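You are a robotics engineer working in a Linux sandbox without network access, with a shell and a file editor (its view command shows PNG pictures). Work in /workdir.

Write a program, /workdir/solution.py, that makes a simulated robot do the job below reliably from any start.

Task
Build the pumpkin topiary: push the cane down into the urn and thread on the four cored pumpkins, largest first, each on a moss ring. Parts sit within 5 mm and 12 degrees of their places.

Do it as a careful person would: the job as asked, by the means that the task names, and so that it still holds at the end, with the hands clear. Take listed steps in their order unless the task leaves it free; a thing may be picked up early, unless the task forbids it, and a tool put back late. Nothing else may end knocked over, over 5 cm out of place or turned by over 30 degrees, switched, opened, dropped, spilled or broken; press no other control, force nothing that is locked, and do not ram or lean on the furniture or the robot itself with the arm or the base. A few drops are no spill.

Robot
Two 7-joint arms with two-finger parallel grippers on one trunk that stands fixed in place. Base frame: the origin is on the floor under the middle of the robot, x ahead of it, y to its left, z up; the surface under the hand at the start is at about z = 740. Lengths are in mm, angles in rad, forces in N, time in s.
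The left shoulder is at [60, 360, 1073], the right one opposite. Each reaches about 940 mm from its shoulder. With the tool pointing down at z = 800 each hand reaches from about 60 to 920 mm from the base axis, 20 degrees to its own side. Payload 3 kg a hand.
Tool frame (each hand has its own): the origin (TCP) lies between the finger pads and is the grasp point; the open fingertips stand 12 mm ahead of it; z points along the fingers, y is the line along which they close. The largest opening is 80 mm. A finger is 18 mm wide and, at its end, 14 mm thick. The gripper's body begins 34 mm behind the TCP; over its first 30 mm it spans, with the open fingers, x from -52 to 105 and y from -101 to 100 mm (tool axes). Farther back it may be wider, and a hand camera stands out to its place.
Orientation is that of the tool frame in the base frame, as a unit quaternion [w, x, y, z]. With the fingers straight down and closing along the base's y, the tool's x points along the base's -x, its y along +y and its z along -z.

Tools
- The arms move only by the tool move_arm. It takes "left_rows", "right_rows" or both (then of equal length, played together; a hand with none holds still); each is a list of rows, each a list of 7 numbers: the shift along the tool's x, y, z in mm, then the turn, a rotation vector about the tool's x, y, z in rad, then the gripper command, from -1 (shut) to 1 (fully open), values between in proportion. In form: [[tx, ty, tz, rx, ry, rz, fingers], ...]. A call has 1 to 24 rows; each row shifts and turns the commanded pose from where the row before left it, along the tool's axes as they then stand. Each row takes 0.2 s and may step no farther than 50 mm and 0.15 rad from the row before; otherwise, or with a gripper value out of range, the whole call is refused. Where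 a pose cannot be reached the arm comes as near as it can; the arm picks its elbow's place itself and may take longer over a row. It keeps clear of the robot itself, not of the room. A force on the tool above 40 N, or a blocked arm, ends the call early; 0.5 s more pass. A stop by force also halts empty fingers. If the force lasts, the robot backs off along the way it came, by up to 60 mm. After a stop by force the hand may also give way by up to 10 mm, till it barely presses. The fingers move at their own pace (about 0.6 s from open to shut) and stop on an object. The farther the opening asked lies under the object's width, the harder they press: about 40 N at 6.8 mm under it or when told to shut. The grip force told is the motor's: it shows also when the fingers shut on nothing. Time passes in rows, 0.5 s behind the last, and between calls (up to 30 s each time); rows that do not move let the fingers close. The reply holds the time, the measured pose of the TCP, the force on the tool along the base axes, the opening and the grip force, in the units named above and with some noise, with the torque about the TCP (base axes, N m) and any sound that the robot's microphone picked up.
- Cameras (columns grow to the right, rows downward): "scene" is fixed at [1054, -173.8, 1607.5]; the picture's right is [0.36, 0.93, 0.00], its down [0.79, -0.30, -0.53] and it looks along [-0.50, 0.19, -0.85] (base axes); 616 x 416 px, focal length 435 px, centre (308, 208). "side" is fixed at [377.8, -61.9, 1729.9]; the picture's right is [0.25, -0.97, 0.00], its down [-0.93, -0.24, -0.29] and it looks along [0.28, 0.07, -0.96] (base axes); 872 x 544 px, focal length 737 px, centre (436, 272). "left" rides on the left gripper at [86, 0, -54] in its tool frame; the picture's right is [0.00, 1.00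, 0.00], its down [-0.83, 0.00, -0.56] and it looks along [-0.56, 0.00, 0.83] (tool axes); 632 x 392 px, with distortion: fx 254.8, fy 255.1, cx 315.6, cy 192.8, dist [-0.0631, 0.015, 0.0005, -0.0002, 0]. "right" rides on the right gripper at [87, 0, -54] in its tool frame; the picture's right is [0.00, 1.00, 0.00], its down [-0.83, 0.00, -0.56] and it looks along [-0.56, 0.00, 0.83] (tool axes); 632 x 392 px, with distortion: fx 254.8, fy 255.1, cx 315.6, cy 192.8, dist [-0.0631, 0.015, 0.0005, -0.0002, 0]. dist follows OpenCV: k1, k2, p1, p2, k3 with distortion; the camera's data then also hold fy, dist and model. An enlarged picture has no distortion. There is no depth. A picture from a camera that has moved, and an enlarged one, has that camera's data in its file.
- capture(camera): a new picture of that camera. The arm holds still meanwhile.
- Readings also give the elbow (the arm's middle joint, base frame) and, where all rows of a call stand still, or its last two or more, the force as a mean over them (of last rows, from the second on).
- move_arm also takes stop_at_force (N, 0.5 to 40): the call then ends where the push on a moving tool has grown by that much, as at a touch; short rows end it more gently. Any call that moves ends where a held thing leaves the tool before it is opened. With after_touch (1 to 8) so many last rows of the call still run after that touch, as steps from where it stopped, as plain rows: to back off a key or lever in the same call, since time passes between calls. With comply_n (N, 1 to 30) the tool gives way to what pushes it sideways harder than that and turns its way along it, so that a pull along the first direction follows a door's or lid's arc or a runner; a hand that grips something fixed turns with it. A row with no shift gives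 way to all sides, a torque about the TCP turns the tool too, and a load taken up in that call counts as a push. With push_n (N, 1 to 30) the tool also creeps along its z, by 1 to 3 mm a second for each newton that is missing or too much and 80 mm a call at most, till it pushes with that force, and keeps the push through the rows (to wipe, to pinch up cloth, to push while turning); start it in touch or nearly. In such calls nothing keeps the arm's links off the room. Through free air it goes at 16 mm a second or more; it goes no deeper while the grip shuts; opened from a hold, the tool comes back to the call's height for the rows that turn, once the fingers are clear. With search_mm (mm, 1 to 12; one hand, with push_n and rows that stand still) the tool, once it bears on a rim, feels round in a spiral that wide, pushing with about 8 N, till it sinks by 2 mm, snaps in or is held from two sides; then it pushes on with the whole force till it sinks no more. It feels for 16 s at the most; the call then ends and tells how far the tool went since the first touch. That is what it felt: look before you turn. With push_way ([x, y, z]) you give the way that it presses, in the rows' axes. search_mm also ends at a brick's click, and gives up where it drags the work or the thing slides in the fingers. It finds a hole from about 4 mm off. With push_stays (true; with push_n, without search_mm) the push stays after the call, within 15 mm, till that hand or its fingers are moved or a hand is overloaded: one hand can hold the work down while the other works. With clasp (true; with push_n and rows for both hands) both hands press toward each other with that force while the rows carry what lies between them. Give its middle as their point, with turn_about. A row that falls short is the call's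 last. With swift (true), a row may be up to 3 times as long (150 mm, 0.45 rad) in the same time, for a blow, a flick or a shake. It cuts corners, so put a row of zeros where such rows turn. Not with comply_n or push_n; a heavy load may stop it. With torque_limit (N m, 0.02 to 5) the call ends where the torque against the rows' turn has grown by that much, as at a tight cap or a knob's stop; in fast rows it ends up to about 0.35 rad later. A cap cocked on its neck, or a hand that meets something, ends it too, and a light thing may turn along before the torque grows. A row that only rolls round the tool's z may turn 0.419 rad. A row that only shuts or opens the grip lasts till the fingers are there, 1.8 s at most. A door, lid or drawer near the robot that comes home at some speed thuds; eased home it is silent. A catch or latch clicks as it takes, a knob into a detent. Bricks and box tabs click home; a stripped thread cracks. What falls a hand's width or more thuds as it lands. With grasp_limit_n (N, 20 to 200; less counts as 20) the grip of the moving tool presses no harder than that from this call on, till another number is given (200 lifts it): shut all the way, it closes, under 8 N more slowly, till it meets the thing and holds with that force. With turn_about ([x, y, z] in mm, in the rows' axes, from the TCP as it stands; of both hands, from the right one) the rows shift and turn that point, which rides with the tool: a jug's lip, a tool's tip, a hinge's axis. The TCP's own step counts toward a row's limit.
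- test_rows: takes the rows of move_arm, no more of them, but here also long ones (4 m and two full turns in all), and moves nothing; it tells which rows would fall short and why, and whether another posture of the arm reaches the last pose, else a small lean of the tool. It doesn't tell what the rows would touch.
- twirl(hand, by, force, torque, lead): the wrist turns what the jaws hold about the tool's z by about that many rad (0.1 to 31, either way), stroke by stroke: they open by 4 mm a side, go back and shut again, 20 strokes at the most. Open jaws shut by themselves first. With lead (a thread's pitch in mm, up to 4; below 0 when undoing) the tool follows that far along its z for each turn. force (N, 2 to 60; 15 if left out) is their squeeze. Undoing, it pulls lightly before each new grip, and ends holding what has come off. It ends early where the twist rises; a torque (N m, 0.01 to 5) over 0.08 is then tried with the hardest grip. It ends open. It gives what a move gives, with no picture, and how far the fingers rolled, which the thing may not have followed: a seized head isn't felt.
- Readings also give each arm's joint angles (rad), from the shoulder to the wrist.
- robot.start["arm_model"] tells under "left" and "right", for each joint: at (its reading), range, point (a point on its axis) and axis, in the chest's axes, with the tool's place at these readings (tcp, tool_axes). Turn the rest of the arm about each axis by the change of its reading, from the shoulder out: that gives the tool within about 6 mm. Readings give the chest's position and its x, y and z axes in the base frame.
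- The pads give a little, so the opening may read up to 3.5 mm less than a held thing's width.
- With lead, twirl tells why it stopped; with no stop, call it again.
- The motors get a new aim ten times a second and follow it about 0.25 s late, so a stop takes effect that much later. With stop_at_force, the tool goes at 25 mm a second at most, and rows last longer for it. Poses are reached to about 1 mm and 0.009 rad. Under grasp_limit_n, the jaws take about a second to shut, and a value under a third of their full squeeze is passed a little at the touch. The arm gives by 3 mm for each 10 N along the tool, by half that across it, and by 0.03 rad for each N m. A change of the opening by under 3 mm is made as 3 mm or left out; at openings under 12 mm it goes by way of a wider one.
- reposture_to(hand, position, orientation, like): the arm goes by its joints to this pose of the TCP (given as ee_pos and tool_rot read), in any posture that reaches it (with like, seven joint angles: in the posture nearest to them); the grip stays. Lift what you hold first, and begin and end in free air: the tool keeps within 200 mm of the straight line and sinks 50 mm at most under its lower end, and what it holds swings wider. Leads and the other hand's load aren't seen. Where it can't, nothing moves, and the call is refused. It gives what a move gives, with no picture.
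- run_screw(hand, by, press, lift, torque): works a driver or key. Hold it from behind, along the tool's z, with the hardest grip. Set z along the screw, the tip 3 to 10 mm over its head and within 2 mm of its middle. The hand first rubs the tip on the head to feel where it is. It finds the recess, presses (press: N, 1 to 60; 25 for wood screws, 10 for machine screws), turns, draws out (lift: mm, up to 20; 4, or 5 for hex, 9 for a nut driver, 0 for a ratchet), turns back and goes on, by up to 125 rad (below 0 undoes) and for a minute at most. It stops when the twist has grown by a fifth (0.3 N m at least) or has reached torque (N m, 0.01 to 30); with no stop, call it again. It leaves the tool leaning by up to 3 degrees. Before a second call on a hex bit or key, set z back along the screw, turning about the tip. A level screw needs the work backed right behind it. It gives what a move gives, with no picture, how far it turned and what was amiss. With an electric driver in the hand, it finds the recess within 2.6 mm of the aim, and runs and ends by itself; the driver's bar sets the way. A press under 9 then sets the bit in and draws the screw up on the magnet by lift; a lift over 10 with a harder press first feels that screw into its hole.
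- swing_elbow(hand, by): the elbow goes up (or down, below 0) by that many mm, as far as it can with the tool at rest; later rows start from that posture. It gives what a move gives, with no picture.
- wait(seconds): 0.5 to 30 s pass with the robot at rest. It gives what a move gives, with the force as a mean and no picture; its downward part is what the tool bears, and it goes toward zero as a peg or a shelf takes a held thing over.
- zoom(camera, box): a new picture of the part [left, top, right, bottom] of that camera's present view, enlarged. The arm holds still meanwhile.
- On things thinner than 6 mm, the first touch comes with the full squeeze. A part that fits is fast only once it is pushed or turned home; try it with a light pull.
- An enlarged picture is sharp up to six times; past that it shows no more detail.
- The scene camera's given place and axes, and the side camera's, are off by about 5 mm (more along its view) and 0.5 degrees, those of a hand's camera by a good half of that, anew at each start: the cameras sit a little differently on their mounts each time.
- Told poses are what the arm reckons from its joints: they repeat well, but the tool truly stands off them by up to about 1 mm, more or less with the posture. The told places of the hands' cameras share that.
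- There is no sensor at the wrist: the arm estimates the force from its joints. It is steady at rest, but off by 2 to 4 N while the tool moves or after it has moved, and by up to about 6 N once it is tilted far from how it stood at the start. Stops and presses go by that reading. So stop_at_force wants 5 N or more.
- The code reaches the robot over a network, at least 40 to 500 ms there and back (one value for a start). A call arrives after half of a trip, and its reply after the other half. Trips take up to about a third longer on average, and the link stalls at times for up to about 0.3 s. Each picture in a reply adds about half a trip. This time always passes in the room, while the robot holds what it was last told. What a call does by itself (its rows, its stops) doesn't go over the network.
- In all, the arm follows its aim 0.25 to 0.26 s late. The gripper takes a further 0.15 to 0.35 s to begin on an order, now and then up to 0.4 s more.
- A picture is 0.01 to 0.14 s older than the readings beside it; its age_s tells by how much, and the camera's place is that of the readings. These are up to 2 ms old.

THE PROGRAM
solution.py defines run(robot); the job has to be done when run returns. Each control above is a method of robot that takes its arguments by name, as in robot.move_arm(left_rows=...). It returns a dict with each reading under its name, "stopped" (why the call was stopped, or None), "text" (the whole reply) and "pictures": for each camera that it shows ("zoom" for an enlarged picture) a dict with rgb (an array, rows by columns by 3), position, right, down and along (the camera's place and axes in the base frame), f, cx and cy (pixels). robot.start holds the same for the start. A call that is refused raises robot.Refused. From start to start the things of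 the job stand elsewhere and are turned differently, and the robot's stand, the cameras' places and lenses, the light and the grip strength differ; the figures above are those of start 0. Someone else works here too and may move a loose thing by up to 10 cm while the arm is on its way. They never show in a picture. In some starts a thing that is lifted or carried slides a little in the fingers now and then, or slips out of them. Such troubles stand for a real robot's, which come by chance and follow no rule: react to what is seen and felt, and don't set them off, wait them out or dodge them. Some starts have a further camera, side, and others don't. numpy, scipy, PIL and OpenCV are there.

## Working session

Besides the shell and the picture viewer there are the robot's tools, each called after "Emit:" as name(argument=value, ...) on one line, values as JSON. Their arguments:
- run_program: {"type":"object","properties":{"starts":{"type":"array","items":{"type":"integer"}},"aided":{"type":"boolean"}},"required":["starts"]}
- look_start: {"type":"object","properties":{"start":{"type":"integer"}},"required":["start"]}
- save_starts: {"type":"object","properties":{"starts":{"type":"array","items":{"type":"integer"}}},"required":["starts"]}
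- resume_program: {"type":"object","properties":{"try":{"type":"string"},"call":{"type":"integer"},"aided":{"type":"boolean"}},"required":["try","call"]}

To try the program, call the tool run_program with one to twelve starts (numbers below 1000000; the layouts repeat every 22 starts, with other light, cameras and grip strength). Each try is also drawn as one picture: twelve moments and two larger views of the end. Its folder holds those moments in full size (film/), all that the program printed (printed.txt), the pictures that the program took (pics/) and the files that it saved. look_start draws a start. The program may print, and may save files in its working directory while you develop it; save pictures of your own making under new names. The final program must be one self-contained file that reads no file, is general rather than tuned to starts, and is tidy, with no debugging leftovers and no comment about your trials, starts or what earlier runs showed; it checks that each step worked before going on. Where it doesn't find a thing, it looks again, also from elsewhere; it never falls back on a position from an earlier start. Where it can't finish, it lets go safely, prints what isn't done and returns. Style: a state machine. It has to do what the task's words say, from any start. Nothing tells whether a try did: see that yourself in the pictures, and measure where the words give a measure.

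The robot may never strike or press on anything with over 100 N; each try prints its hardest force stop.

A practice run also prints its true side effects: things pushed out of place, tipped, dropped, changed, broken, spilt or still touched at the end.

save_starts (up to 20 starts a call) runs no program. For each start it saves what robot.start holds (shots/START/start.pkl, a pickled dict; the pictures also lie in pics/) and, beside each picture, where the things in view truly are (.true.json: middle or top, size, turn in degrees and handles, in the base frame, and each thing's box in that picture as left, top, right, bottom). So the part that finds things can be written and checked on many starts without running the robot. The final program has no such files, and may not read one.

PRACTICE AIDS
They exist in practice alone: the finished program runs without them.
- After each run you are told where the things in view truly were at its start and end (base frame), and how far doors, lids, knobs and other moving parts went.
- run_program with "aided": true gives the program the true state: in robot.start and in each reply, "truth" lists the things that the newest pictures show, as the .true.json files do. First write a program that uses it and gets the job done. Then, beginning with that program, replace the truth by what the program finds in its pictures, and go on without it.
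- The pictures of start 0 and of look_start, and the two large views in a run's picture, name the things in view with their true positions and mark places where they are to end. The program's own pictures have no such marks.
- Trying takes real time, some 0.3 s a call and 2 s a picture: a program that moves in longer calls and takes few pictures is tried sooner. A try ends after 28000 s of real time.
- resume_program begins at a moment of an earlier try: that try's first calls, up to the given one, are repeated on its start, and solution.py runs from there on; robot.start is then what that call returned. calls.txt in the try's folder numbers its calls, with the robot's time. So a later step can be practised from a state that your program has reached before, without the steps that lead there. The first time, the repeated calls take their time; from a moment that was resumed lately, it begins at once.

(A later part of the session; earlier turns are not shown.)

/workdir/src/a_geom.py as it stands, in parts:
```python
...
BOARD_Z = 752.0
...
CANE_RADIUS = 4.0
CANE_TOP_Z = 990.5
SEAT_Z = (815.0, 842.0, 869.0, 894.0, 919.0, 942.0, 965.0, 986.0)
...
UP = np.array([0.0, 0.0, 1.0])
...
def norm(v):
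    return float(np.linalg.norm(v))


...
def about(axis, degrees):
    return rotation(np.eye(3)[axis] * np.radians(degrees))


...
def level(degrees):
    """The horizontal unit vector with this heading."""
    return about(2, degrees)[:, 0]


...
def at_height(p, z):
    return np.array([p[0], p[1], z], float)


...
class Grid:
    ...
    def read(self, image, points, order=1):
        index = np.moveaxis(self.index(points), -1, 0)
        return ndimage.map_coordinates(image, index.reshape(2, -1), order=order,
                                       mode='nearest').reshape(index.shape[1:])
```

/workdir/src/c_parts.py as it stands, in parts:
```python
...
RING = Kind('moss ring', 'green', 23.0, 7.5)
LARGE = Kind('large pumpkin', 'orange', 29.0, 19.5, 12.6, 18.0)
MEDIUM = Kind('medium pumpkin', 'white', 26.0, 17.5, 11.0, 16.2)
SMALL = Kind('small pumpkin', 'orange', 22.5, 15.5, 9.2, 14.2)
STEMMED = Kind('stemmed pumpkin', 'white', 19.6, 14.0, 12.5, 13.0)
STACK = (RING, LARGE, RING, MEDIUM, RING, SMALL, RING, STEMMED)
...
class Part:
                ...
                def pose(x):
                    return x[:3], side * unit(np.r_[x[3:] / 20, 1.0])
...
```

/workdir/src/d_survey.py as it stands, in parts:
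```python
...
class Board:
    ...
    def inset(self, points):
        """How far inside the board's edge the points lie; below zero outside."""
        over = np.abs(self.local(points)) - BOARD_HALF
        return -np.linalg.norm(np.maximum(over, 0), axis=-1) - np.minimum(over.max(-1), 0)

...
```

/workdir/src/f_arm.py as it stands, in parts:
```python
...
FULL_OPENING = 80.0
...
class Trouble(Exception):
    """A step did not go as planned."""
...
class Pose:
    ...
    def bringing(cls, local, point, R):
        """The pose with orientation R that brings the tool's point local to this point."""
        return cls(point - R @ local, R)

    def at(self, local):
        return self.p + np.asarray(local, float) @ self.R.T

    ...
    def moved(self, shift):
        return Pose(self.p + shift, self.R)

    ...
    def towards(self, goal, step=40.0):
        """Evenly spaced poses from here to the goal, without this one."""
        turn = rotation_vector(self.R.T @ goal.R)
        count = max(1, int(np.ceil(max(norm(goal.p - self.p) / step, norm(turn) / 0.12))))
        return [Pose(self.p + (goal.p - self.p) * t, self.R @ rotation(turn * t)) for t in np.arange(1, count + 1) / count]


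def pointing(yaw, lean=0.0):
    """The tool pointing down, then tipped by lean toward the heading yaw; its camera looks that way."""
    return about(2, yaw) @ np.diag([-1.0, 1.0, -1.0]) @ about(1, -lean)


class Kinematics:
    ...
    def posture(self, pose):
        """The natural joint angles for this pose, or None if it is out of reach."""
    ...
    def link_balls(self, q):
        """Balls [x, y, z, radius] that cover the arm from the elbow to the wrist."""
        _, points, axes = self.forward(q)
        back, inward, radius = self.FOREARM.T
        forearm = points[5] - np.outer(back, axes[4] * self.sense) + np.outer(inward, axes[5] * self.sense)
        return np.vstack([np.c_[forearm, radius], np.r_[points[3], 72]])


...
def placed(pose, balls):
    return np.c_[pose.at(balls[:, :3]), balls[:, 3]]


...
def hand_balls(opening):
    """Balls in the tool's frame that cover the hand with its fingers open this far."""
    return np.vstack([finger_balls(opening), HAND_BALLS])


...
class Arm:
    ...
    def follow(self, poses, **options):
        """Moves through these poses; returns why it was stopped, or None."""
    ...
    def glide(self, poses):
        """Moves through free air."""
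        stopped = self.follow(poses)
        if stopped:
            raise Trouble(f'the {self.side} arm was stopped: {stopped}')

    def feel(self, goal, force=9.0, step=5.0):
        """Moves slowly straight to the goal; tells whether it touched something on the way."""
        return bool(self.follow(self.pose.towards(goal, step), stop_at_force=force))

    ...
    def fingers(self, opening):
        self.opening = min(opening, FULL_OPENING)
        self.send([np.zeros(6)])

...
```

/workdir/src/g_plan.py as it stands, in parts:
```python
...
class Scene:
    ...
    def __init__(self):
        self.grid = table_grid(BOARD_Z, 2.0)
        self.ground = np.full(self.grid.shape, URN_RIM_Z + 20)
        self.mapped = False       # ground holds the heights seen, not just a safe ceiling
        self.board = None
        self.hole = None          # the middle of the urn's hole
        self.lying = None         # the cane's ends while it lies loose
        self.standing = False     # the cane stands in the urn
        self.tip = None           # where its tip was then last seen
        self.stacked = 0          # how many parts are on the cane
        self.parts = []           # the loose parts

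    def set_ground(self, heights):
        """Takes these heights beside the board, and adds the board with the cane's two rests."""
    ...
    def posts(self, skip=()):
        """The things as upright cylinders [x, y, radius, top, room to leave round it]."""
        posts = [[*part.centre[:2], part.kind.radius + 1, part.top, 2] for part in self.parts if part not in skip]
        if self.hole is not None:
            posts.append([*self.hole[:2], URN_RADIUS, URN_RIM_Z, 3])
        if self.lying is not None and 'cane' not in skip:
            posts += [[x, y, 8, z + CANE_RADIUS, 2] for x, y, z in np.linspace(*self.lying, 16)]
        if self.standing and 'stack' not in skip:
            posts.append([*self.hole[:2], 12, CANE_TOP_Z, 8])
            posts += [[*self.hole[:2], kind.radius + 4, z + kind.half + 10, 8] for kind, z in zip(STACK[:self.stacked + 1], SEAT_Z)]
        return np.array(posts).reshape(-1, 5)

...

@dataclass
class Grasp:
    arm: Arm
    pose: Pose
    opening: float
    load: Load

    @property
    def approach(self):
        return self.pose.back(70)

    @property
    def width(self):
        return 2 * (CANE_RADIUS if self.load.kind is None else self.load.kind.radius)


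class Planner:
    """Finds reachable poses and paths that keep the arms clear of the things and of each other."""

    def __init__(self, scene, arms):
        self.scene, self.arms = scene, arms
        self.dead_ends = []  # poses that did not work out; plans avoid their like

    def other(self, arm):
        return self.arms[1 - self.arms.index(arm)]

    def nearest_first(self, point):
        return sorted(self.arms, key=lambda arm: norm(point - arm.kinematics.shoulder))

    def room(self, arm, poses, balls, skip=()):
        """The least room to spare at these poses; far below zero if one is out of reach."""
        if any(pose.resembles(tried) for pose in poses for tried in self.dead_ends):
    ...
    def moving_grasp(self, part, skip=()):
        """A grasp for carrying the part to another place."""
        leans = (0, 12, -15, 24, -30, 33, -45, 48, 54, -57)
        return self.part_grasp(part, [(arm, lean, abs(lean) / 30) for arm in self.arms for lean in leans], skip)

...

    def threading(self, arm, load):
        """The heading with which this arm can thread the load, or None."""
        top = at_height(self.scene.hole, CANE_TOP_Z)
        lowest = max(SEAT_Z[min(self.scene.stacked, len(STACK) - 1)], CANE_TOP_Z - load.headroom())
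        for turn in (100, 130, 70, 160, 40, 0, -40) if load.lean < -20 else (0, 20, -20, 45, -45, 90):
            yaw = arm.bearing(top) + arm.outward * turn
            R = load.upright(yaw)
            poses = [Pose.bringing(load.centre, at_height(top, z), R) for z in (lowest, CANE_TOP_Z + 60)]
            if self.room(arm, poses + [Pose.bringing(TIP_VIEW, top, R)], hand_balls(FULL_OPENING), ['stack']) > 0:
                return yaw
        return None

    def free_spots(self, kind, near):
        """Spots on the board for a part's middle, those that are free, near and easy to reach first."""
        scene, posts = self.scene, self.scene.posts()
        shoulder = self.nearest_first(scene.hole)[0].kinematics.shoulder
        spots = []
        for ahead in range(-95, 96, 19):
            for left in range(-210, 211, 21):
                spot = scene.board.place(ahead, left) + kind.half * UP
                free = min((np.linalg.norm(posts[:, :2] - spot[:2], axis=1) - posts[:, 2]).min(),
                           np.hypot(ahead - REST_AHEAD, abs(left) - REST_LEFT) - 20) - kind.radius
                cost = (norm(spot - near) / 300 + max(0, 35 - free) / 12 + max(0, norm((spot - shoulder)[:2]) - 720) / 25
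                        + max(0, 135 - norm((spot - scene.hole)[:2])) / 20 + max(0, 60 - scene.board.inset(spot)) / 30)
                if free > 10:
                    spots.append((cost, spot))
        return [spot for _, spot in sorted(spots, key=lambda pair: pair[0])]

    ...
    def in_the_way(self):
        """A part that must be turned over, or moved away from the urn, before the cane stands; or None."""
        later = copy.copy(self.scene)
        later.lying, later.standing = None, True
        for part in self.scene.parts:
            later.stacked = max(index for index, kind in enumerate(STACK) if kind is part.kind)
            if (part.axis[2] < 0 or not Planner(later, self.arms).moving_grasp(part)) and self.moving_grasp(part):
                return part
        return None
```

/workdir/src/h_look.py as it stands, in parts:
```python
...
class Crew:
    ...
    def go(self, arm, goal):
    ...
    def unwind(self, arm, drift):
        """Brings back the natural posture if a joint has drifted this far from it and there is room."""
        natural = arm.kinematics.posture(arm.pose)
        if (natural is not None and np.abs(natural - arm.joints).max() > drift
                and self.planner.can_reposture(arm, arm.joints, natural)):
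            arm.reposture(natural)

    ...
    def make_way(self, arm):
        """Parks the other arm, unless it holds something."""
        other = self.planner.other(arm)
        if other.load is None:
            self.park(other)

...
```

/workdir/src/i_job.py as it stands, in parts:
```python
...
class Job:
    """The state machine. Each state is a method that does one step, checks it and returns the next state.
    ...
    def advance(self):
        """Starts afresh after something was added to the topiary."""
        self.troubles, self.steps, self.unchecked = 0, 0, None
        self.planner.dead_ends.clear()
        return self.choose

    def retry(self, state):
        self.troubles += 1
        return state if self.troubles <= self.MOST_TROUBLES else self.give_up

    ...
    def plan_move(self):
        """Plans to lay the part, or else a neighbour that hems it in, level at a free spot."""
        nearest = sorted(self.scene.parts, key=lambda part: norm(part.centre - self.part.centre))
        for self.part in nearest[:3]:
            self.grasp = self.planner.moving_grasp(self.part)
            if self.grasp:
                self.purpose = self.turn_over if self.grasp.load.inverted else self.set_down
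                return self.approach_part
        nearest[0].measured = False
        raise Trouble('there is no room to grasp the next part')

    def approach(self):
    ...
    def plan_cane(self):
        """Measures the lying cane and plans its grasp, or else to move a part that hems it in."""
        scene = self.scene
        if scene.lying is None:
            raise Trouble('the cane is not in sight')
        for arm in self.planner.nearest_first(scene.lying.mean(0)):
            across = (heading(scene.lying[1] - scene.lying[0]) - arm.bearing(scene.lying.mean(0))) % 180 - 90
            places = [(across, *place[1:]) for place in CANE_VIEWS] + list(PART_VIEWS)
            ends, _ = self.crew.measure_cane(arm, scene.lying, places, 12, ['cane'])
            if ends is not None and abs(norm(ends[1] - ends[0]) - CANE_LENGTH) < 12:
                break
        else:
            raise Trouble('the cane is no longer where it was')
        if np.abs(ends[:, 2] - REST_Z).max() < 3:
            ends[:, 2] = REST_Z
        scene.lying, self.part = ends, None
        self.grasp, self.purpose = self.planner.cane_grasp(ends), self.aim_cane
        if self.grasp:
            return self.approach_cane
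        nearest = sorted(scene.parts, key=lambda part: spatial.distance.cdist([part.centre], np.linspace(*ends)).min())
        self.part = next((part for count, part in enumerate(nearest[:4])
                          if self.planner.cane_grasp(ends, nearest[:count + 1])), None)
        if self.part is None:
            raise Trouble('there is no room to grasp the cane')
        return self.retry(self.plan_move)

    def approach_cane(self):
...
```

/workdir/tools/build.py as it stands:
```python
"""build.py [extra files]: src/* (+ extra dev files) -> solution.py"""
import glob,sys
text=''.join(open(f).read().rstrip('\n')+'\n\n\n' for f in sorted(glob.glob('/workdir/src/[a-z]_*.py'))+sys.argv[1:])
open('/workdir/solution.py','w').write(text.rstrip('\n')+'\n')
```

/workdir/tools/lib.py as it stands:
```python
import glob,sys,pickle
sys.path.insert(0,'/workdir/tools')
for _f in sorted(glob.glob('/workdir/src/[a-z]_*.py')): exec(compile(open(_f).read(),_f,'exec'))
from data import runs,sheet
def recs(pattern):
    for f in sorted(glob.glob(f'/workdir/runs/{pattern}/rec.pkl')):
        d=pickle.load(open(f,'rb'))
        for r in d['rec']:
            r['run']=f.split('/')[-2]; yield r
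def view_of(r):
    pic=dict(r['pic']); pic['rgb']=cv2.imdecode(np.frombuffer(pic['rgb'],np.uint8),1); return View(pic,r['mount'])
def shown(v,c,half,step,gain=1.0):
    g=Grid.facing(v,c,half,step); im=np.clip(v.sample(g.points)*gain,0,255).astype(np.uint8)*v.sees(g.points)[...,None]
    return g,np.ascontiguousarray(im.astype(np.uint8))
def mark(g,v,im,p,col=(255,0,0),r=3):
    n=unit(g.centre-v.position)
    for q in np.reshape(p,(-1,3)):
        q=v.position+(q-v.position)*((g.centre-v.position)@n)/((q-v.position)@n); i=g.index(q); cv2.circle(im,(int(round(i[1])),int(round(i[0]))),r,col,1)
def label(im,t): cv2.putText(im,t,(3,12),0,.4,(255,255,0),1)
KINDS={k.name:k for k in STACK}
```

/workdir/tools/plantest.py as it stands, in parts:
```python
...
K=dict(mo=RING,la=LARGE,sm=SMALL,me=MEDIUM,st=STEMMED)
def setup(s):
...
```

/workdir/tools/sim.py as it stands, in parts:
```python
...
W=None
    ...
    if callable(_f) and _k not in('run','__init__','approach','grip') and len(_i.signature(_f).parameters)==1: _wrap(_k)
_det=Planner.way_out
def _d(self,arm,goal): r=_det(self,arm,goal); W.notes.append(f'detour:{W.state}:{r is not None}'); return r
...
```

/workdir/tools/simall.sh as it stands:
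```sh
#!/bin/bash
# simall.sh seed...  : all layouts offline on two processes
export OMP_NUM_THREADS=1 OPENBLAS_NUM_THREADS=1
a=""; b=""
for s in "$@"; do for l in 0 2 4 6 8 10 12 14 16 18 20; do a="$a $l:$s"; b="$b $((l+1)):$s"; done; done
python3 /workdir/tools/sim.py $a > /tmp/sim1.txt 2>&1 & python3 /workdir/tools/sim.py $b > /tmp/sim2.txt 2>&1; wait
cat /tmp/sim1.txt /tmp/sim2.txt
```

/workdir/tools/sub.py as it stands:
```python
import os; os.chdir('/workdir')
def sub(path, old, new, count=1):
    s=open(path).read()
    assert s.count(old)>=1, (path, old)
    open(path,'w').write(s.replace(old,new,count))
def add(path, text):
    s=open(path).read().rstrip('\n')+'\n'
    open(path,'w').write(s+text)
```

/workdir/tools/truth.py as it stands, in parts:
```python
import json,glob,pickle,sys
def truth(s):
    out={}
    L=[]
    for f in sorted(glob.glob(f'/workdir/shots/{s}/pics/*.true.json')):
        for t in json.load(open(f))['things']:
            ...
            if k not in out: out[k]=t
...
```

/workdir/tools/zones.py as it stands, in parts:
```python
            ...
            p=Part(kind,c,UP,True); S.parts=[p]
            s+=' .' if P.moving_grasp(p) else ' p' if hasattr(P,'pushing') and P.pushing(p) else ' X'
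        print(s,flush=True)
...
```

```bash
cd /workdir; python3 - <<'E'
exec(open('/workdir/tools/sub.py').read())
g='src/g_plan.py'
sub(g,"""        self.parts = []           # the loose parts
""","""        self.parts = []           # the loose parts
        self.berth = 12.0         # the room to leave round the cane and the stack
""")
sub(g,"""            posts.append([*self.hole[:2], 12, CANE_TOP_Z, 8])
            posts += [[*self.hole[:2], kind.radius + 4, z + kind.half + 10, 8] for kind, z in zip(STACK[:self.stacked + 1], SEAT_Z)]
""","""            posts.append([*self.hole[:2], 2 * CANE_RADIUS, CANE_TOP_Z, self.berth])
            posts += [[*self.hole[:2], part.kind.radius, part.top, self.berth]
                      for part in map(self.seat, range(min(self.stacked + 1, len(STACK))))]
""")
sub(g,'''class Planner:
''','''@dataclass
class Drag:
    """The shut fingertips hook a part at this pose and draw it along by shift."""
    arm: Arm
    pose: Pose
    shift: np.ndarray

    @property
    def approach(self):
        return self.pose.moved(self.shift + 50 * UP)


class Planner:
''')
sub(g,"""        self.dead_ends = []  # poses that did not work out; plans avoid their like
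""","""        self.dead_ends = []  # poses that did not work out; plans avoid their like
        self.reserved = []   # places near which nothing should be set down

    def supposing(self, **changes):
        \"\"\"A planner for the scene with these changes.\"\"\"
        planner = copy.copy(self)
        planner.scene = copy.copy(self.scene)
        vars(planner.scene).update(changes)
        return planner
""")
sub(g,'''        later = copy.copy(self.scene)
        later.lying, later.standing = None, True
        for part in self.scene.parts:
            later.stacked = max(index for index, kind in enumerate(STACK) if kind is part.kind)
            if (part.axis[2] < 0 or not Planner(later, self.arms).moving_grasp(part)) and self.moving_grasp(part):
''','''        for part in self.scene.parts:
            turn = max(index for index, kind in enumerate(STACK) if kind is part.kind)
            later = self.supposing(lying=None, standing=True, stacked=turn)
            if (part.axis[2] < 0 or not later.moving_grasp(part)) and self.moving_grasp(part):
''')
sub(g,'''    def threading(self, arm, load):
''','''    def dragging(self, part, skip=()):
        """The roomiest way to drag a part out from behind the urn, or in from afar; or None."""
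        scene, close, skip = self.scene, self.supposing(berth=3.0), [part, *skip]
        kind, balls, found = part.kind, hand_balls(0), []
        corners, balls = np.array(list(itertools.product((-9, 9), (-14, 14), [12.0]))), balls[balls[:, 2] < 0]
        turns = [pointing(yaw, lean) @ about(0, roll) for yaw in range(0, 360, 15)
                 for lean in (-48, -38, -28, -15, 15, 28, 38) for roll in (-33, -24, -12, 0, 12, 24, 33)]
        for arm, aside in itertools.product(self.nearest_first(part.centre), (90, 125, 160, 60)):
            way = level(aside * arm.outward)
            track = part.centre + np.array([[30.0], [55.0], [80.0]]) * way
            posts = scene.posts(skip)
            if (scene.board.inset(track[-1]) < min(10, scene.board.inset(part.centre) - 5)
                    or (spatial.distance.cdist(track[:, :2], posts[:, :2]) - posts[:, 2]).min() < kind.radius):
                continue
            hook = at_height(part.centre, part.top - 6) - way * (0 if kind is RING else 0.55 * kind.radius)
            for R in turns:
                drag = Drag(arm, Pose.bringing(corners[(corners @ R[2]).argmin()], hook, R), 75 * way)
                room = close.room(arm, [drag.pose, drag.pose.moved(25 * UP), drag.pose.moved(drag.shift)], balls, skip)
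                if room >= 0 and self.room(arm, [drag.approach], balls) >= 0:
                    found.append((room, drag))
            if any(room > 5 for room, _ in found):
                break
        return max(found, key=lambda pair: pair[0])[1] if found else None

    def threading(self, arm, load):
''')
sub(g,'''                        + max(0, 135 - norm((spot - scene.hole)[:2])) / 20 + max(0, 60 - scene.board.inset(spot)) / 30)''',
'''                        + sum(max(0, 135 - norm((spot - place)[:2])) / 20 for place in [scene.hole, *self.reserved])
                        + max(0, 60 - scene.board.inset(spot)) / 30)''')
j='src/i_job.py'
sub(j,'''        """Plans to lay the part, or else a neighbour that hems it in, level at a free spot."""
        nearest = sorted(self.scene.parts, key=lambda part: norm(part.centre - self.part.centre))
        for self.part in nearest[:3]:
            self.grasp = self.planner.moving_grasp(self.part)
            if self.grasp:
                self.purpose = self.turn_over if self.grasp.load.inverted else self.set_down
                return self.approach_part
        nearest[0].measured = False
        raise Trouble('there is no room to grasp the next part')
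''','''        """Plans to lay the part level at a free spot, or else to drag it; first a neighbour, if that hems it in."""
        planner, part = self.planner, self.part
        neighbours = sorted(self.scene.parts, key=lambda other: norm(other.centre - part.centre))[1:3]
        for plan, count in itertools.product((planner.moving_grasp, planner.dragging), range(len(neighbours) + 1)):
            self.grasp = plan(part, neighbours[:count])
            if self.grasp and count:
                planner.reserved.append(part.centre)
                self.part = neighbours[count - 1]
                self.grasp = planner.moving_grasp(self.part)
            if isinstance(self.grasp, Drag):
                return self.retry(self.drag)
            if self.grasp:
                self.purpose = self.turn_over if self.grasp.load.inverted else self.set_down
                return self.retry(self.approach_part) if count else self.approach_part
        part.measured = False
        raise Trouble(f'there is no room to grasp the {part.kind.name}')

    def drag(self):
        """Hooks the part with the shut fingertips and draws it along the board; it is then measured anew."""
        drag, arm = self.grasp, self.grasp.arm
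        self.part.measured = False
        self.crew.make_way(arm)
        arm.fingers(0)
        self.crew.go(arm, drag.approach)
        self.crew.unwind(arm, 0.1)
        if arm.feel(drag.pose.moved(25 * UP)):
            self.planner.dead_ends.append(drag.pose)
            arm.glide([drag.approach])
            raise Trouble('the hand met something on its way in')
        arm.feel(drag.pose.moved(-4 * UP), force=7.0, step=2.5)
        hooked = arm.pose.moved(-2 * UP)
        arm.follow([hooked] + hooked.towards(hooked.moved(drag.shift), 6.0))
        arm.glide([arm.pose.moved(20 * UP), drag.approach])
        arm.fingers(FULL_OPENING)
        self.part.centre = self.part.centre + 0.8 * drag.shift
        return self.choose
''')
sub(j,"""            raise Trouble('there is no room to grasp the cane')
""","""            raise Trouble('there is no room to grasp the cane')
        self.planner.reserved.append(ends.mean(0))
""")
sub(j,"        self.planner.dead_ends.clear()\n","        self.planner.dead_ends.clear()\n        self.planner.reserved.clear()\n")
sub('tools/zones.py',"' p' if hasattr(P,'pushing') and P.pushing(p)","' p' if P.dragging(p)")
E
export OMP_NUM_THREADS=1; time (timeout 550 python3 tools/zones.py 7:mo > /tmp/z1.txt & timeout 550 python3 tools/zones.py 5:me > /tmp/z2.txt; wait); cat /tmp/z1.txt /tmp/z2.txt
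```

```text
7:mo hole [702. -61.] board [715. -48.]
 . . . . . . . . p p X p p . . . . . . . .
 . . . . . . . . p p p p . . . . . . . . .
 . . . . . . . . . p X p . . . . . . . . .
 . . . . . . . . . p O O p . . . . . . . .
 . . . . . . . . . O O O O . . . . . . . .
 . . . . . . . . O O O O O O . . . . . . .
 . . . . . . . . O O O O O O . . . . . . .
 . . . . . . . . . O O O O . . . . . . . .
 . . . . . . . r r . O O r r . . . . . . .
 . . . . . . r r r r . r r r r . . . . . .
 . . . . . . . r r . . . r r . . . . . . .
63
5:me hole [694.  15.] board [715.  40.]
 . . . . . . . . . p p p p . . . . . . . .
 . . . . . . . . . . p X p . . . . . . . .
 . . . . . . . . . . . p p . . . . . . . .
 . . . . . . . . . . p X p . . . . . . . .
 . . . . . . . . . O O O O O . . . . . . .
 . . . . . . . . . O O O O O . . . . . . .
 . . . . . . . . . O O O O O . . . . . . .
 . . . . . . . . . O O O O O . . . . . . .
 . . . . . . r r r r O O O r r . . . . . .
 . . . . . . r r r r . r r r r . . . . . .
 . . . . . . . r r . . . r r . . . . . . .
61
real	1m3.926s
user	2m4.747s
sys	0m0.195s
```

```bash
cd /workdir; cat > tools/zones2.py <<'E'
import sys; _a=sys.argv[1:]; sys.argv=['x']; __name__='d'
exec(open('/workdir/tools/plantest.py').read())
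for spec in _a:
    l,k,n=spec.split(':'); S,P,arms=setup(int(l)); kind=K[k]; S.parts=[]; S.lying=None; S.standing=True; S.stacked=int(n)
    print(spec,'hole',S.hole[:2],'board',S.board.centre[:2]); t0=time.time()
    for dx in (160,135,110,90,50+kind.radius):
        s=''
        for dy in range(36,-37,-12):
            c=at_height(S.hole+[dx,dy,0],BOARD_Z+kind.half)
            if S.board.inset(c)<0: s+='  -'; continue
            p=Part(kind,c,UP,True); S.parts=[p]; d=P.dragging(p)
            s+='  '+(d.arm.side[0] if d else 'X')
        print('%4d'%dx,s,flush=True)
    print(round(time.time()-t0))
E
export OMP_NUM_THREADS=1; time (timeout 570 python3 tools/zones2.py 7:mo:4 20:la:1 > /tmp/z1.txt & timeout 570 python3 tools/zones2.py 5:me:3 12:mo:2 > /tmp/z2.txt; wait); cat /tmp/z1.txt /tmp/z2.txt
```

```text
7:mo:4 hole [702. -61.] board [715. -48.]
 160   -  -  -  -  -  -  -
 135   l  l  X  r  r  r  r
 110   l  l  X  r  r  r  r
  90   l  l  l  r  r  r  r
  73   l  l  l  r  r  r  r
28
20:la:1 hole [691. -92.] board [712. -60.]
 160   -  -  -  -  -  -  -
 135   l  r  r  r  r  r  r
 110   l  l  r  r  r  r  r
  90   l  l  r  r  r  r  r
  79   l  l  r  r  r  r  r
23
5:me:3 hole [694.  15.] board [715.  40.]
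 160   -  -  -  -  -  -  -
 135   l  l  l  r  r  r  r
 110   l  l  l  l  r  r  r
  90   l  l  l  l  r  r  r
  76   l  l  l  X  r  r  r
25
12:mo:2 hole [754. -19.] board [714. -19.]
 160   -  -  -  -  -  -  -
 135   -  -  -  -  -  -  -
 110   -  -  -  -  -  -  -
  90   l  X  X  X  X  r  r
  73   l  l  X  X  X  r  r
8
real	0m51.886s
user	1m24.884s
sys	0m0.208s
```

```bash
cd /workdir; cat > tools/why2.py <<'E'
import sys; _a=sys.argv[1:]; sys.argv=['x']; __name__='d'
exec(open('/workdir/tools/plantest.py').read())
l,k,n,dx,dy=_a; S,P,arms=setup(int(l)); kind=K[k]; S.lying=None; S.standing=True; S.stacked=int(n); S.berth=3; S.parts=[]
c=at_height(S.hole+[float(dx),float(dy),0],BOARD_Z+kind.half); part=Part(kind,c,UP,True)
hb=hand_balls(0); hb=hb[hb[:,2]<0]; corners=np.array(list(itertools.product((-9, 9), (-14, 14), [12.0])))
G=copy.copy(S); G.hole=None; G.standing=False; N=copy.copy(S); N.ground=S.ground*0; U=copy.copy(N); U.standing=False
out=[]
for arm in arms:
  hook=at_height(c,part.top-6)-level(90*arm.outward)*(0 if kind is RING else .55*kind.radius)
  for yaw in range(0,360,10):
    for lean in range(-70,61,10):
      for roll in range(-40,41,8):
        R=pointing(yaw,lean)@about(0,roll); pose=Pose.bringing(corners[(corners@R[2]).argmin()],hook,R); b=placed(pose,hb)
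        if S.room(b)<-15: continue
        q=arm.kinematics.posture(pose)
        if q is None: continue
        r=[G.room(b),U.room(b),N.room(b),S.room(arm.kinematics.link_balls(q))]
        out.append((min(r),arm.side,yaw,lean,roll,np.array(r),round(norm(pose.at([0,0,-207])-arm.kinematics.shoulder))))
out.sort(key=lambda o:-o[0])
for o in out[:8]: print(round(o[0]),*o[1:])
print(len(out))
E
export OMP_NUM_THREADS=1; python3 tools/why2.py 12 mo 2 80 0 > /tmp/a.txt & python3 tools/why2.py 7 mo 4 120 12; wait; cat /tmp/a.txt
```

```text
3 right 30 30 -40 [ 3. 18.  8. 23.] 788
3 left 340 30 32 [ 3. 12.  6.  5.] 780
3 right 140 30 32 [3. 9. 9. 6.] 795
3 right 320 -30 -32 [3. 9. 9. 6.] 795
-1 right 20 20 -40 [-1.  0.  0.  7.] 789
-1 right 20 30 -40 [-1. -1. -1.  3.] 764
-5 left 180 -30 -24 [14. -5. -5. -4.] 756
-5 right 130 40 32 [ 2. -5. -5. 26.] 789
309
-7 right 150 0 32 [ 5. -5. -7. -3.] 779
-9 right 160 10 40 [-9. -3. -9.  1.] 791
-9 left 210 0 -40 [-8. -9. -9. 12.] 775
-9 right 150 0 40 [-8. -9. -9.  3.] 763
-9 right 160 0 40 [-8. -9. -9. -3.] 780
-10 left 220 20 -40 [ -9. -10. -10.  11.] 783
-10 right 140 20 40 [ -9. -10. -10.   3.] 772
-10 right 10 20 -40 [ -1. -10. -10.   5.] 786
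21
```

```bash
cd /workdir; python3 - <<'E'
exec(open('/workdir/tools/sub.py').read())
g='src/g_plan.py'
sub(g,"""                 for lean in (-48, -38, -28, -15, 15, 28, 38) for roll in (-33, -24, -12, 0, 12, 24, 33)]
        for arm, aside in itertools.product(self.nearest_first(part.centre), (90, 125, 160, 60)):
""","""                 for lean in (-48, -38, -28, -15, 0, 15, 28, 38) for roll in (-39, -32, -24, -12, 0, 12, 24, 32, 39)]
        for short, arm, aside in itertools.product((0, 13), self.nearest_first(part.centre), (90, 125, 160, 60)):
""")
sub(g,"hook = at_height(part.centre, part.top - 6) - way * (0 if kind is RING else 0.55 * kind.radius)","hook = at_height(part.centre, part.top - 6) + way * (short - 0.55 * kind.radius * (kind is not RING))")
sub(g,"found.append((room, drag))\n            if any(room > 5 for room, _ in found):","found.append((min(room, 12) - short, drag))\n            if any(worth > 5 - short for worth, _ in found):")
E
export OMP_NUM_THREADS=1; time (timeout 570 python3 tools/zones2.py 7:mo:4 4:la:1 > /tmp/z1.txt & timeout 570 python3 tools/zones2.py 5:me:3 12:mo:2 > /tmp/z2.txt; wait); cat /tmp/z1.txt /tmp/z2.txt
```

```text
7:mo:4 hole [702. -61.] board [715. -48.]
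 160   -  -  -  -  -  -  -
 135   l  l  r  r  r  r  r
 110   l  l  r  r  r  r  r
  90   l  l  l  r  r  r  r
  73   l  l  l  r  r  r  r
51
4:la:1 hole [748. -56.] board [708. -58.]
 160   -  -  -  -  -  -  -
 135   -  -  -  -  -  -  -
 110   -  -  -  -  -  -  -
  90   l  l  X  X  r  r  r
  79   l  l  X  r  r  r  r
20
5:me:3 hole [694.  15.] board [715.  40.]
 160   -  -  -  -  -  -  -
 135   l  l  l  l  r  r  r
 110   l  l  l  l  r  r  r
  90   l  l  l  l  r  r  r
  76   l  l  l  l  r  r  r
38
12:mo:2 hole [754. -19.] board [714. -19.]
 160   -  -  -  -  -  -  -
 135   -  -  -  -  -  -  -
 110   -  -  -  -  -  -  -
  90   l  l  X  X  r  r  r
  73   l  l  l  X  r  r  r
22
real	1m12.038s
user	2m11.857s
sys	0m0.291s
```

```bash
cd /workdir; python3 - <<'E'
exec(open('/workdir/tools/sub.py').read())
sub('tools/sim.py',"_det=Planner.way_out","""_drag=Job.drag
def _dr(self):
    c=self.part.centre.copy(); sh=self.grasp.shift; r=_drag(self); o=min(W.parts,key=lambda p:norm(p.centre-c)); o.centre=at_height(o.centre+.7*sh,BOARD_Z+o.kind.half); o.flat=True; o.axis=UP*np.sign(o.axis[2]); W.notes.append('drag'); return r
_dr.__name__='drag'; Job.drag=_dr
_det=Planner.way_out""")
E
time timeout 575 tools/simall.sh 0 | cut -c1-250
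```

```text
0:0 ok t=619 calls=255 pics=108 cpu=10 moves=2 cal10x2 weak2 
2:0 ok t=648 calls=269 pics=109 cpu=8 moves=2 cal10x2 weak2x2 
4:0 ok t=612 calls=259 pics=105 cpu=7 moves=1 cal10x2 weak2 
6:0 ok t=671 calls=277 pics=109 cpu=8 moves=2 cal10x2 weak2x2 
8:0 ok t=657 calls=276 pics=113 cpu=8 moves=3 cal10x2 weak2x3 
10:0 ok t=606 calls=249 pics=108 cpu=7 moves=1 cal10x2 weak6 
12:0 ok t=564 calls=236 pics=101 cpu=6 moves=0 cal10x2 
14:0 ok t=629 calls=254 pics=105 cpu=7 moves=1 cal10x2 weak2 detour:set_down:True 
16:0 ok t=660 calls=271 pics=107 cpu=11 moves=2 cal10x2 
18:0 ok t=757 calls=319 pics=117 cpu=11 moves=4 cal10x2 weak2x3 
20:0 ok t=673 calls=295 pics=112 cpu=9 moves=3 cal10x2 weak2x2 
1:0 ok t=636 calls=263 pics=109 cpu=9 moves=2 cal10x2 weak2x2 
3:0 ok t=677 calls=260 pics=109 cpu=9 moves=2 cal10x2 weak2x2 
5:0 ok t=622 calls=249 pics=105 cpu=6 moves=1 cal10x2 weak2 detour:approach_part:True detour:aim_part:True 
7:0 ok t=726 calls=302 pics=112 cpu=12 moves=3 cal10x2 weak2x2 detour:set_down:Truex2 detour:examine:Truex2 
9:0 ok t=612 calls=256 pics=108 cpu=12 moves=2 cal10x2 weak2 
11:0 ok t=659 calls=269 pics=109 cpu=8 moves=2 cal10x2 weak2x2 detour:approach_part:True 
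13:0 ok t=635 calls=259 pics=108 cpu=6 moves=2 cal10x2 weak2 
15:0 ok t=628 calls=253 pics=106 cpu=9 moves=1 cal10x2 
17:0 ok t=611 calls=240 pics=101 cpu=7 moves=0 cal10x2 detour:aim_cane:True detour:check_stack:True detour:approach_part:True detour:aim_part:True 
19:0 ok t=580 calls=236 pics=101 cpu=6 moves=0 cal10x2 
21:0 ok t=596 calls=244 pics=101 cpu=6 moves=0 cal10x2 
real	1m35.827s
user	3m5.738s
sys	0m0.601s
```

```bash
cd /workdir; cat > tools/scen.py <<'E'
# ---- dev scenarios: the robot itself first lays a part behind the urn, then has to get it out again ----
_SCEN = {(702, -61): (RING, 120, 5), (694, 15): (MEDIUM, 110, -8), (691, -92): (LARGE, 100, 10), (697, -27): (STEMMED, 100, 0),
         (710, 88): (SMALL, 105, -10), (754, -19): (RING, 85, -22)}
_in_way = Planner.in_the_way; _spots = Planner.free_spots; _ST = dict(phase=0, spot=None)
def _way(self):
    key = min(_SCEN, key=lambda k: norm(np.subtract(k, self.scene.hole[:2]))); kind, dx, dy = _SCEN[key]
    spot = at_height(self.scene.hole + [dx, dy, 0], BOARD_Z + kind.half)
    if _ST['phase'] == 0:
        p = _in_way(self)
        if p: return p
        near = [p for p in self.scene.parts if norm(p.centre - spot) < 75 and p.kind is not kind]
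        if near: self.reserved.append(spot); return near[0]
        _ST['phase'] = 1
    if any(p.kind is kind and norm(p.centre - spot) < 12 for p in self.scene.parts):
        _ST['spot'] = None; return None
    _ST['spot'] = spot
    return min((p for p in self.scene.parts if p.kind is kind), key=lambda p: norm(p.centre - spot))
Planner.in_the_way = _way
Planner.free_spots = lambda self, kind, near: [_ST['spot']] if _ST['spot'] is not None else _spots(self, kind, near)
E
time timeout 575 tools/simall.sh 1 2 | grep -v "^[0-9:]* ok.*[^}] *$" | cut -c1-420; cat /tmp/sim1.txt /tmp/sim2.txt | grep -c ok; grep -c drag /tmp/sim?.txt
```

```text
44
/tmp/sim1.txt:1
/tmp/sim2.txt:0
real	4m34.626s
user	8m53.968s
sys	0m0.834s
```

```bash
cd /workdir; grep -h -E "SHORT|drag|\{" /tmp/sim?.txt | cut -c1-330; python3 tools/build.py tools/scen.py tools/devhook.py
```

```text
2:2 ok t=778 calls=311 pics=144 cpu=18 moves=2 cal10x2 weak2x2 movedx2 drag 
```

Emit:
run_program(starts=[7,5,20,0,9,12], aided=true)

```text
start 7: the program ran to its end; ended at 216 s after 126 calls; force stops 0; side effects: none; picture: runs/023_start7/film.png
truly, at the start (base frame, mm): iron urn middle [702.0, -61.0, 782.0], turned -174.0 degrees; moss ring middle [687.0, 43.0, 759.0], turned -47.0 degrees; large cored pumpkin middle [764.0, -282.0, 771.0], turned -12.0 degrees; moss ring middle [574.0, 19.0, 757.0], turned 0.0 degrees; medium cored pumpkin middle [575.0, 215.0, 763.0], turned -159.0 degrees; moss ring middle [811.0, 4.0, 759.0], turned 157.0 degrees; small cored pumpkin middle [731.0, 124.0, 767.0], turned 167.0 degrees; moss ring middle [805.0, -145.0, 759.0], turned 44.0 degrees; stemmed cored pumpkin middle [837.0, 77.0, 771.0], turned 9.0 degrees; garden cane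 middle [615.0, -46.0, 768.0], turned 22.0 degrees; topiary board middle [715.0, -48.0, 754.0], turned -91.0 degrees; folded blue t-shirt middle [763.0, -463.0, 771.0], turned -89.0 degrees; folded blue t-shirt middle [761.0, -460.0, 750.0], turned -91.0 degrees
truly, at the end (base frame, mm): iron urn middle [702.0, -61.0, 782.0], turned -174.0 degrees; moss ring middle [687.0, 43.0, 759.0], turned -47.0 degrees; large cored pumpkin middle [764.0, -282.0, 771.0], turned -12.0 degrees; moss ring middle [574.0, 19.0, 757.0], turned 0.0 degrees; medium cored pumpkin middle [575.0, 215.0, 763.0], turned -159.0 degrees; moss ring middle [783.0, 9.0, 759.0], turned 157.0 degrees; small cored pumpkin middle [731.0, 124.0, 767.0], turned 167.0 degrees; moss ring middle [805.0, -145.0, 759.0], turned 44.0 degrees; stemmed cored pumpkin middle [837.0, 77.0, 771.0], turned 9.0 degrees; garden cane middle [615.0, -46.0, 768.0], turned 20.0 degrees
set_down: there is no free spot for the moss ring
recover: there is no free spot for the moss ring
recover: there is no free spot for the moss ring
recover: there is no free spot for the moss ring
recover: there is no free spot for the moss ring
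recover: there is no free spot for the moss ring
recover: there is no free spot for the moss ring
recover: there is no free spot for the moss ring
recover: there is no free spot for the moss ring
recover: there is no free spot for the moss ring
recover: there is no free spot for the moss ring
Not done: push the cane down into the urn, thread on the moss ring, thread on the large pumpkin, thread on the moss ring, thread on the medium pumpkin, thread on the moss ring, thread on the small pumpkin, thread on the moss ring, thread on the stemmed pumpkin.

start 5: the program ran to its end; ended at 163 s after 122 calls; force stops 0; side effects: none; picture: runs/023_start5/film.png
truly, at the start (base frame, mm): iron urn middle [694.0, 15.0, 782.0], turned -77.0 degrees; moss ring middle [570.0, 218.0, 755.0], turned -21.0 degrees; large cored pumpkin middle [828.0, -185.0, 771.0], turned 116.0 degrees; moss ring middle [737.0, 285.0, 759.0], turned 37.0 degrees; medium cored pumpkin middle [730.0, 202.0, 769.0], turned 100.0 degrees; moss ring middle [695.0, -85.0, 759.0], turned -90.0 degrees; small cored pumpkin middle [828.0, 281.0, 767.0], turned 92.0 degrees; moss ring middle [655.0, -158.0, 759.0], turned -23.0 degrees; stemmed cored pumpkin middle [822.0, 184.0, 771.0], turned 117.0 degrees; garden cane middle [615.0, 40.0, 768.0], turned 29.0 degrees; folded blue t-shirt middle [763.0, -363.0, 771.0], turned -89.0 degrees; folded blue t-shirt middle [761.0, -360.0, 750.0], turned -91.0 degrees; topiary board middle [715.0, 40.0, 754.0], turned -90.0 degrees
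truly, at the end (base frame, mm): iron urn middle [694.0, 15.0, 782.0], turned -77.0 degrees; moss ring middle [570.0, 218.0, 755.0], turned -21.0 degrees; large cored pumpkin middle [828.0, -185.0, 771.0], turned 116.0 degrees; moss ring middle [737.0, 285.0, 759.0], turned 37.0 degrees; medium cored pumpkin middle [731.0, 202.0, 769.0], turned 100.0 degrees; moss ring middle [695.0, -85.0, 759.0], turned -90.0 degrees; small cored pumpkin middle [828.0, 281.0, 767.0], turned 92.0 degrees; moss ring middle [655.0, -158.0, 759.0], turned -23.0 degrees; stemmed cored pumpkin middle [822.0, 184.0, 771.0], turned 117.0 degrees; garden cane middle [615.0, 40.0, 768.0], turned 28.0 degrees
set_down: there is no free spot for the medium pumpkin
recover: there is no free spot for the medium pumpkin
recover: there is no free spot for the medium pumpkin
recover: there is no free spot for the medium pumpkin
recover: there is no free spot for the medium pumpkin
recover: there is no free spot for the medium pumpkin
recover: there is no free spot for the medium pumpkin
recover: there is no free spot for the medium pumpkin
recover: there is no free spot for the medium pumpkin
recover: there is no free spot for the medium pumpkin
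recover: there is no free spot for the medium pumpkin
Not done: push the cane down into the urn, thread on the moss ring, thread on the large pumpkin, thread on the moss ring, thread on the medium pumpkin, thread on the moss ring, thread on the small pumpkin, thread on the moss ring, thread on the stemmed pumpkin.

start 20: the program ran to its end; ended at 1788 s after 997 calls; force stops 0; side effects: none; picture: runs/023_start20/film.png
truly, at the start (base frame, mm): iron urn middle [691.0, -92.0, 782.0], turned 92.0 degrees; moss ring middle [774.0, 184.0, 759.0], turned 2.0 degrees; large cored pumpkin middle [757.0, -292.0, 771.0], turned -32.0 degrees; moss ring middle [568.0, 93.0, 757.0], turned -138.0 degrees; medium cored pumpkin middle [722.0, 48.0, 769.0], turned -126.0 degrees; moss ring middle [593.0, -249.0, 759.0], turned 48.0 degrees; small cored pumpkin middle [645.0, 217.0, 758.0], turned -62.0 degrees; moss ring middle [793.0, -56.0, 759.0], turned 63.0 degrees; stemmed cored pumpkin middle [799.0, 60.0, 771.0], turned -15.0 degrees; garden cane middle [612.0, -62.0, 768.0], turned 29.0 degrees; topiary board middle [712.0, -60.0, 754.0], turned -89.0 degrees
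truly, at the end (base frame, mm): iron urn middle [691.0, -92.0, 782.0], turned 92.0 degrees; moss ring middle [692.0, -91.0, 919.0], turned -101.0 degrees; large cored pumpkin middle [692.0, -92.0, 842.0], turned 1.0 degrees; moss ring middle [692.0, -91.0, 965.0], turned 173.0 degrees; medium cored pumpkin middle [691.0, -91.0, 894.0], turned -156.0 degrees; moss ring middle [692.0, -93.0, 869.0], turned 49.0 degrees; small cored pumpkin middle [692.0, -92.0, 942.0], turned -166.0 degrees; moss ring middle [692.0, -93.0, 815.0], turned 83.0 degrees; stemmed cored pumpkin middle [619.0, 88.0, 770.0], turned -49.0 degrees; garden cane middle [692.0, -92.0, 879.0], turned 48.0 degrees
pick: the left hand lost what it held
aim_part: the left hand lost what it held
aim_part: the left hand lost what it held
approach_part: the left arm finds no free way
aim_part: the left hand lost what it held
approach_part: the stemmed pumpkin is no longer where it was
choose: the stemmed pumpkin is not in sight
check_stack: the stemmed pumpkin is not on the cane
choose: the stemmed pumpkin is not in sight
check_stack: the stemmed pumpkin is not on the cane
turn_over: there is no room to hand the pumpkin over
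choose: the stemmed pumpkin is not in sight
check_stack: the stemmed pumpkin is not on the cane
choose: the stemmed pumpkin is not in sight
check_stack: the stemmed pumpkin is not on the cane
Not done: thread on the stemmed pumpkin.

start 0: the program ran to its end; ended at 214 s after 147 calls; force stops 0; side effects: none; picture: runs/023_start0/film.png
truly, at the start (base frame, mm): iron urn middle [697.0, -27.0, 782.0], turned 88.0 degrees; moss ring middle [758.0, 181.0, 759.0], turned 106.0 degrees; large cored pumpkin middle [841.0, -226.0, 771.0], turned -88.0 degrees; moss ring middle [740.0, -209.0, 759.0], turned -69.0 degrees; medium cored pumpkin middle [557.0, 167.0, 764.0], turned -52.0 degrees; moss ring middle [593.0, -240.0, 759.0], turned 146.0 degrees; small cored pumpkin middle [830.0, -25.0, 767.0], turned -83.0 degrees; moss ring middle [718.0, -140.0, 759.0], turned 84.0 degrees; stemmed cored pumpkin middle [823.0, -100.0, 771.0], turned 131.0 degrees; garden cane middle [611.0, -15.0, 768.0], turned 54.0 degrees; folded blue t-shirt middle [763.0, -463.0, 771.0], turned -89.0 degrees; folded blue t-shirt middle [761.0, -460.0, 750.0], turned -91.0 degrees; topiary board middle [711.0, -12.0, 754.0], turned -88.0 degrees
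truly, at the end (base frame, mm): iron urn middle [697.0, -27.0, 782.0], turned 88.0 degrees; moss ring middle [758.0, 181.0, 759.0], turned 106.0 degrees; large cored pumpkin middle [841.0, -226.0, 771.0], turned -88.0 degrees; moss ring middle [740.0, -209.0, 759.0], turned -69.0 degrees; medium cored pumpkin middle [557.0, 167.0, 764.0], turned -52.0 degrees; moss ring middle [593.0, -240.0, 759.0], turned 146.0 degrees; small cored pumpkin middle [657.0, -183.0, 767.0], turned 90.0 degrees; moss ring middle [718.0, -140.0, 759.0], turned 84.0 degrees; stemmed cored pumpkin middle [809.0, -104.0, 771.0], turned 131.0 degrees; garden cane middle [611.0, -15.0, 768.0], turned 41.0 degrees
set_down: there is no free spot for the stemmed pumpkin
recover: there is no free spot for the stemmed pumpkin
recover: there is no free spot for the stemmed pumpkin
recover: there is no free spot for the stemmed pumpkin
recover: there is no free spot for the stemmed pumpkin
recover: there is no free spot for the stemmed pumpkin
recover: there is no free spot for the stemmed pumpkin
recover: there is no free spot for the stemmed pumpkin
recover: there is no free spot for the stemmed pumpkin
recover: there is no free spot for the stemmed pumpkin
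recover: there is no free spot for the stemmed pumpkin
Not done: push the cane down into the urn, thread on the moss ring, thread on the large pumpkin, thread on the moss ring, thread on the medium pumpkin, thread on the moss ring, thread on the small pumpkin, thread on the moss ring, thread on the stemmed pumpkin.

start 9: the program ran to its end; ended at 283 s after 193 calls; force stops 0; side effects: none; picture: runs/023_start9/film.png
truly, at the start (base frame, mm): iron urn middle [710.0, 88.0, 782.0], turned 176.0 degrees; moss ring middle [725.0, 330.0, 759.0], turned 51.0 degrees; large cored pumpkin middle [806.0, -124.0, 771.0], turned 26.0 degrees; moss ring middle [637.0, 349.0, 759.0], turned -134.0 degrees; medium cored pumpkin middle [565.0, 249.0, 763.0], turned -78.0 degrees; moss ring middle [804.0, 156.0, 759.0], turned -8.0 degrees; small cored pumpkin middle [817.0, 53.0, 767.0], turned -14.0 degrees; moss ring middle [623.0, -119.0, 759.0], turned -27.0 degrees; stemmed cored pumpkin middle [711.0, -78.0, 771.0], turned -59.0 degrees; garden cane middle [615.0, 90.0, 768.0], turned 87.0 degrees; folded blue t-shirt middle [763.0, -313.0, 771.0], turned -89.0 degrees; folded blue t-shirt middle [761.0, -310.0, 750.0], turned -91.0 degrees; topiary board middle [715.0, 90.0, 754.0], turned -90.0 degrees
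truly, at the end (base frame, mm): iron urn middle [710.0, 88.0, 782.0], turned 176.0 degrees; moss ring middle [725.0, 330.0, 759.0], turned 51.0 degrees; large cored pumpkin middle [806.0, -124.0, 771.0], turned 26.0 degrees; moss ring middle [637.0, 349.0, 759.0], turned -134.0 degrees; medium cored pumpkin middle [565.0, 249.0, 763.0], turned -78.0 degrees; moss ring middle [804.0, 156.0, 759.0], turned -8.0 degrees; small cored pumpkin middle [657.0, 267.0, 767.0], turned -49.0 degrees; moss ring middle [623.0, -119.0, 759.0], turned -27.0 degrees; stemmed cored pumpkin middle [711.0, -78.0, 771.0], turned -59.0 degrees; garden cane middle [615.0, 90.0, 768.0], turned 27.0 degrees
pick: the fingers did not get a proper hold
set_down: there is no free spot for the small pumpkin
recover: there is no free spot for the small pumpkin
recover: there is no free spot for the small pumpkin
recover: there is no free spot for the small pumpkin
recover: there is no free spot for the small pumpkin
recover: there is no free spot for the small pumpkin
recover: there is no free spot for the small pumpkin
recover: there is no free spot for the small pumpkin
recover: there is no free spot for the small pumpkin
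recover: there is no free spot for the small pumpkin
Not done: push the cane down into the urn, thread on the moss ring, thread on the large pumpkin, thread on the moss ring, thread on the medium pumpkin, thread on the moss ring, thread on the small pumpkin, thread on the moss ring, thread on the stemmed pumpkin.

start 12: the program ran to its end; ended at 208 s after 136 calls; force stops 0; side effects: none; picture: runs/023_start12/film.png
truly, at the start (base frame, mm): iron urn middle [754.0, -19.0, 782.0], turned -91.0 degrees; moss ring middle [682.0, 82.0, 759.0], turned -99.0 degrees; large cored pumpkin middle [723.0, -227.0, 771.0], turned 74.0 degrees; moss ring middle [831.0, 192.0, 759.0], turned 101.0 degrees; medium cored pumpkin middle [823.0, 93.0, 769.0], turned -151.0 degrees; moss ring middle [595.0, 174.0, 759.0], turned -51.0 degrees; small cored pumpkin middle [755.0, 236.0, 767.0], turned -155.0 degrees; moss ring middle [611.0, -232.0, 759.0], turned -141.0 degrees; stemmed cored pumpkin middle [823.0, -115.0, 771.0], turned -169.0 degrees; garden cane middle [614.0, -18.0, 768.0], turned 179.0 degrees; topiary board middle [714.0, -19.0, 754.0], turned -91.0 degrees; folded blue t-shirt middle [763.0, -413.0, 771.0], turned -89.0 degrees; folded blue t-shirt middle [761.0, -410.0, 750.0], turned -91.0 degrees
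truly, at the end (base frame, mm): iron urn middle [754.0, -19.0, 782.0], turned -91.0 degrees; moss ring middle [682.0, 82.0, 759.0], turned -99.0 degrees; large cored pumpkin middle [723.0, -227.0, 771.0], turned 74.0 degrees; moss ring middle [831.0, 192.0, 759.0], turned 101.0 degrees; medium cored pumpkin middle [823.0, 93.0, 769.0], turned -151.0 degrees; moss ring middle [595.0, 174.0, 759.0], turned -51.0 degrees; small cored pumpkin middle [755.0, 236.0, 767.0], turned -155.0 degrees; moss ring middle [611.0, -232.0, 759.0], turned -141.0 degrees; stemmed cored pumpkin middle [823.0, -115.0, 771.0], turned -169.0 degrees; garden cane middle [614.0, -18.0, 768.0], turned 179.0 degrees
set_down: there is no free spot for the moss ring
recover: there is no free spot for the moss ring
recover: there is no free spot for the moss ring
recover: there is no free spot for the moss ring
recover: there is no free spot for the moss ring
recover: there is no free spot for the moss ring
recover: there is no free spot for the moss ring
recover: there is no free spot for the moss ring
recover: there is no free spot for the moss ring
recover: there is no free spot for the moss ring
recover: there is no free spot for the moss ring
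Not done: push the cane down into the urn, thread on the moss ring, thread on the large pumpkin, thread on the moss ring, thread on the medium pumpkin, thread on the moss ring, thread on the small pumpkin, thread on the moss ring, thread on the stemmed pumpkin.
```

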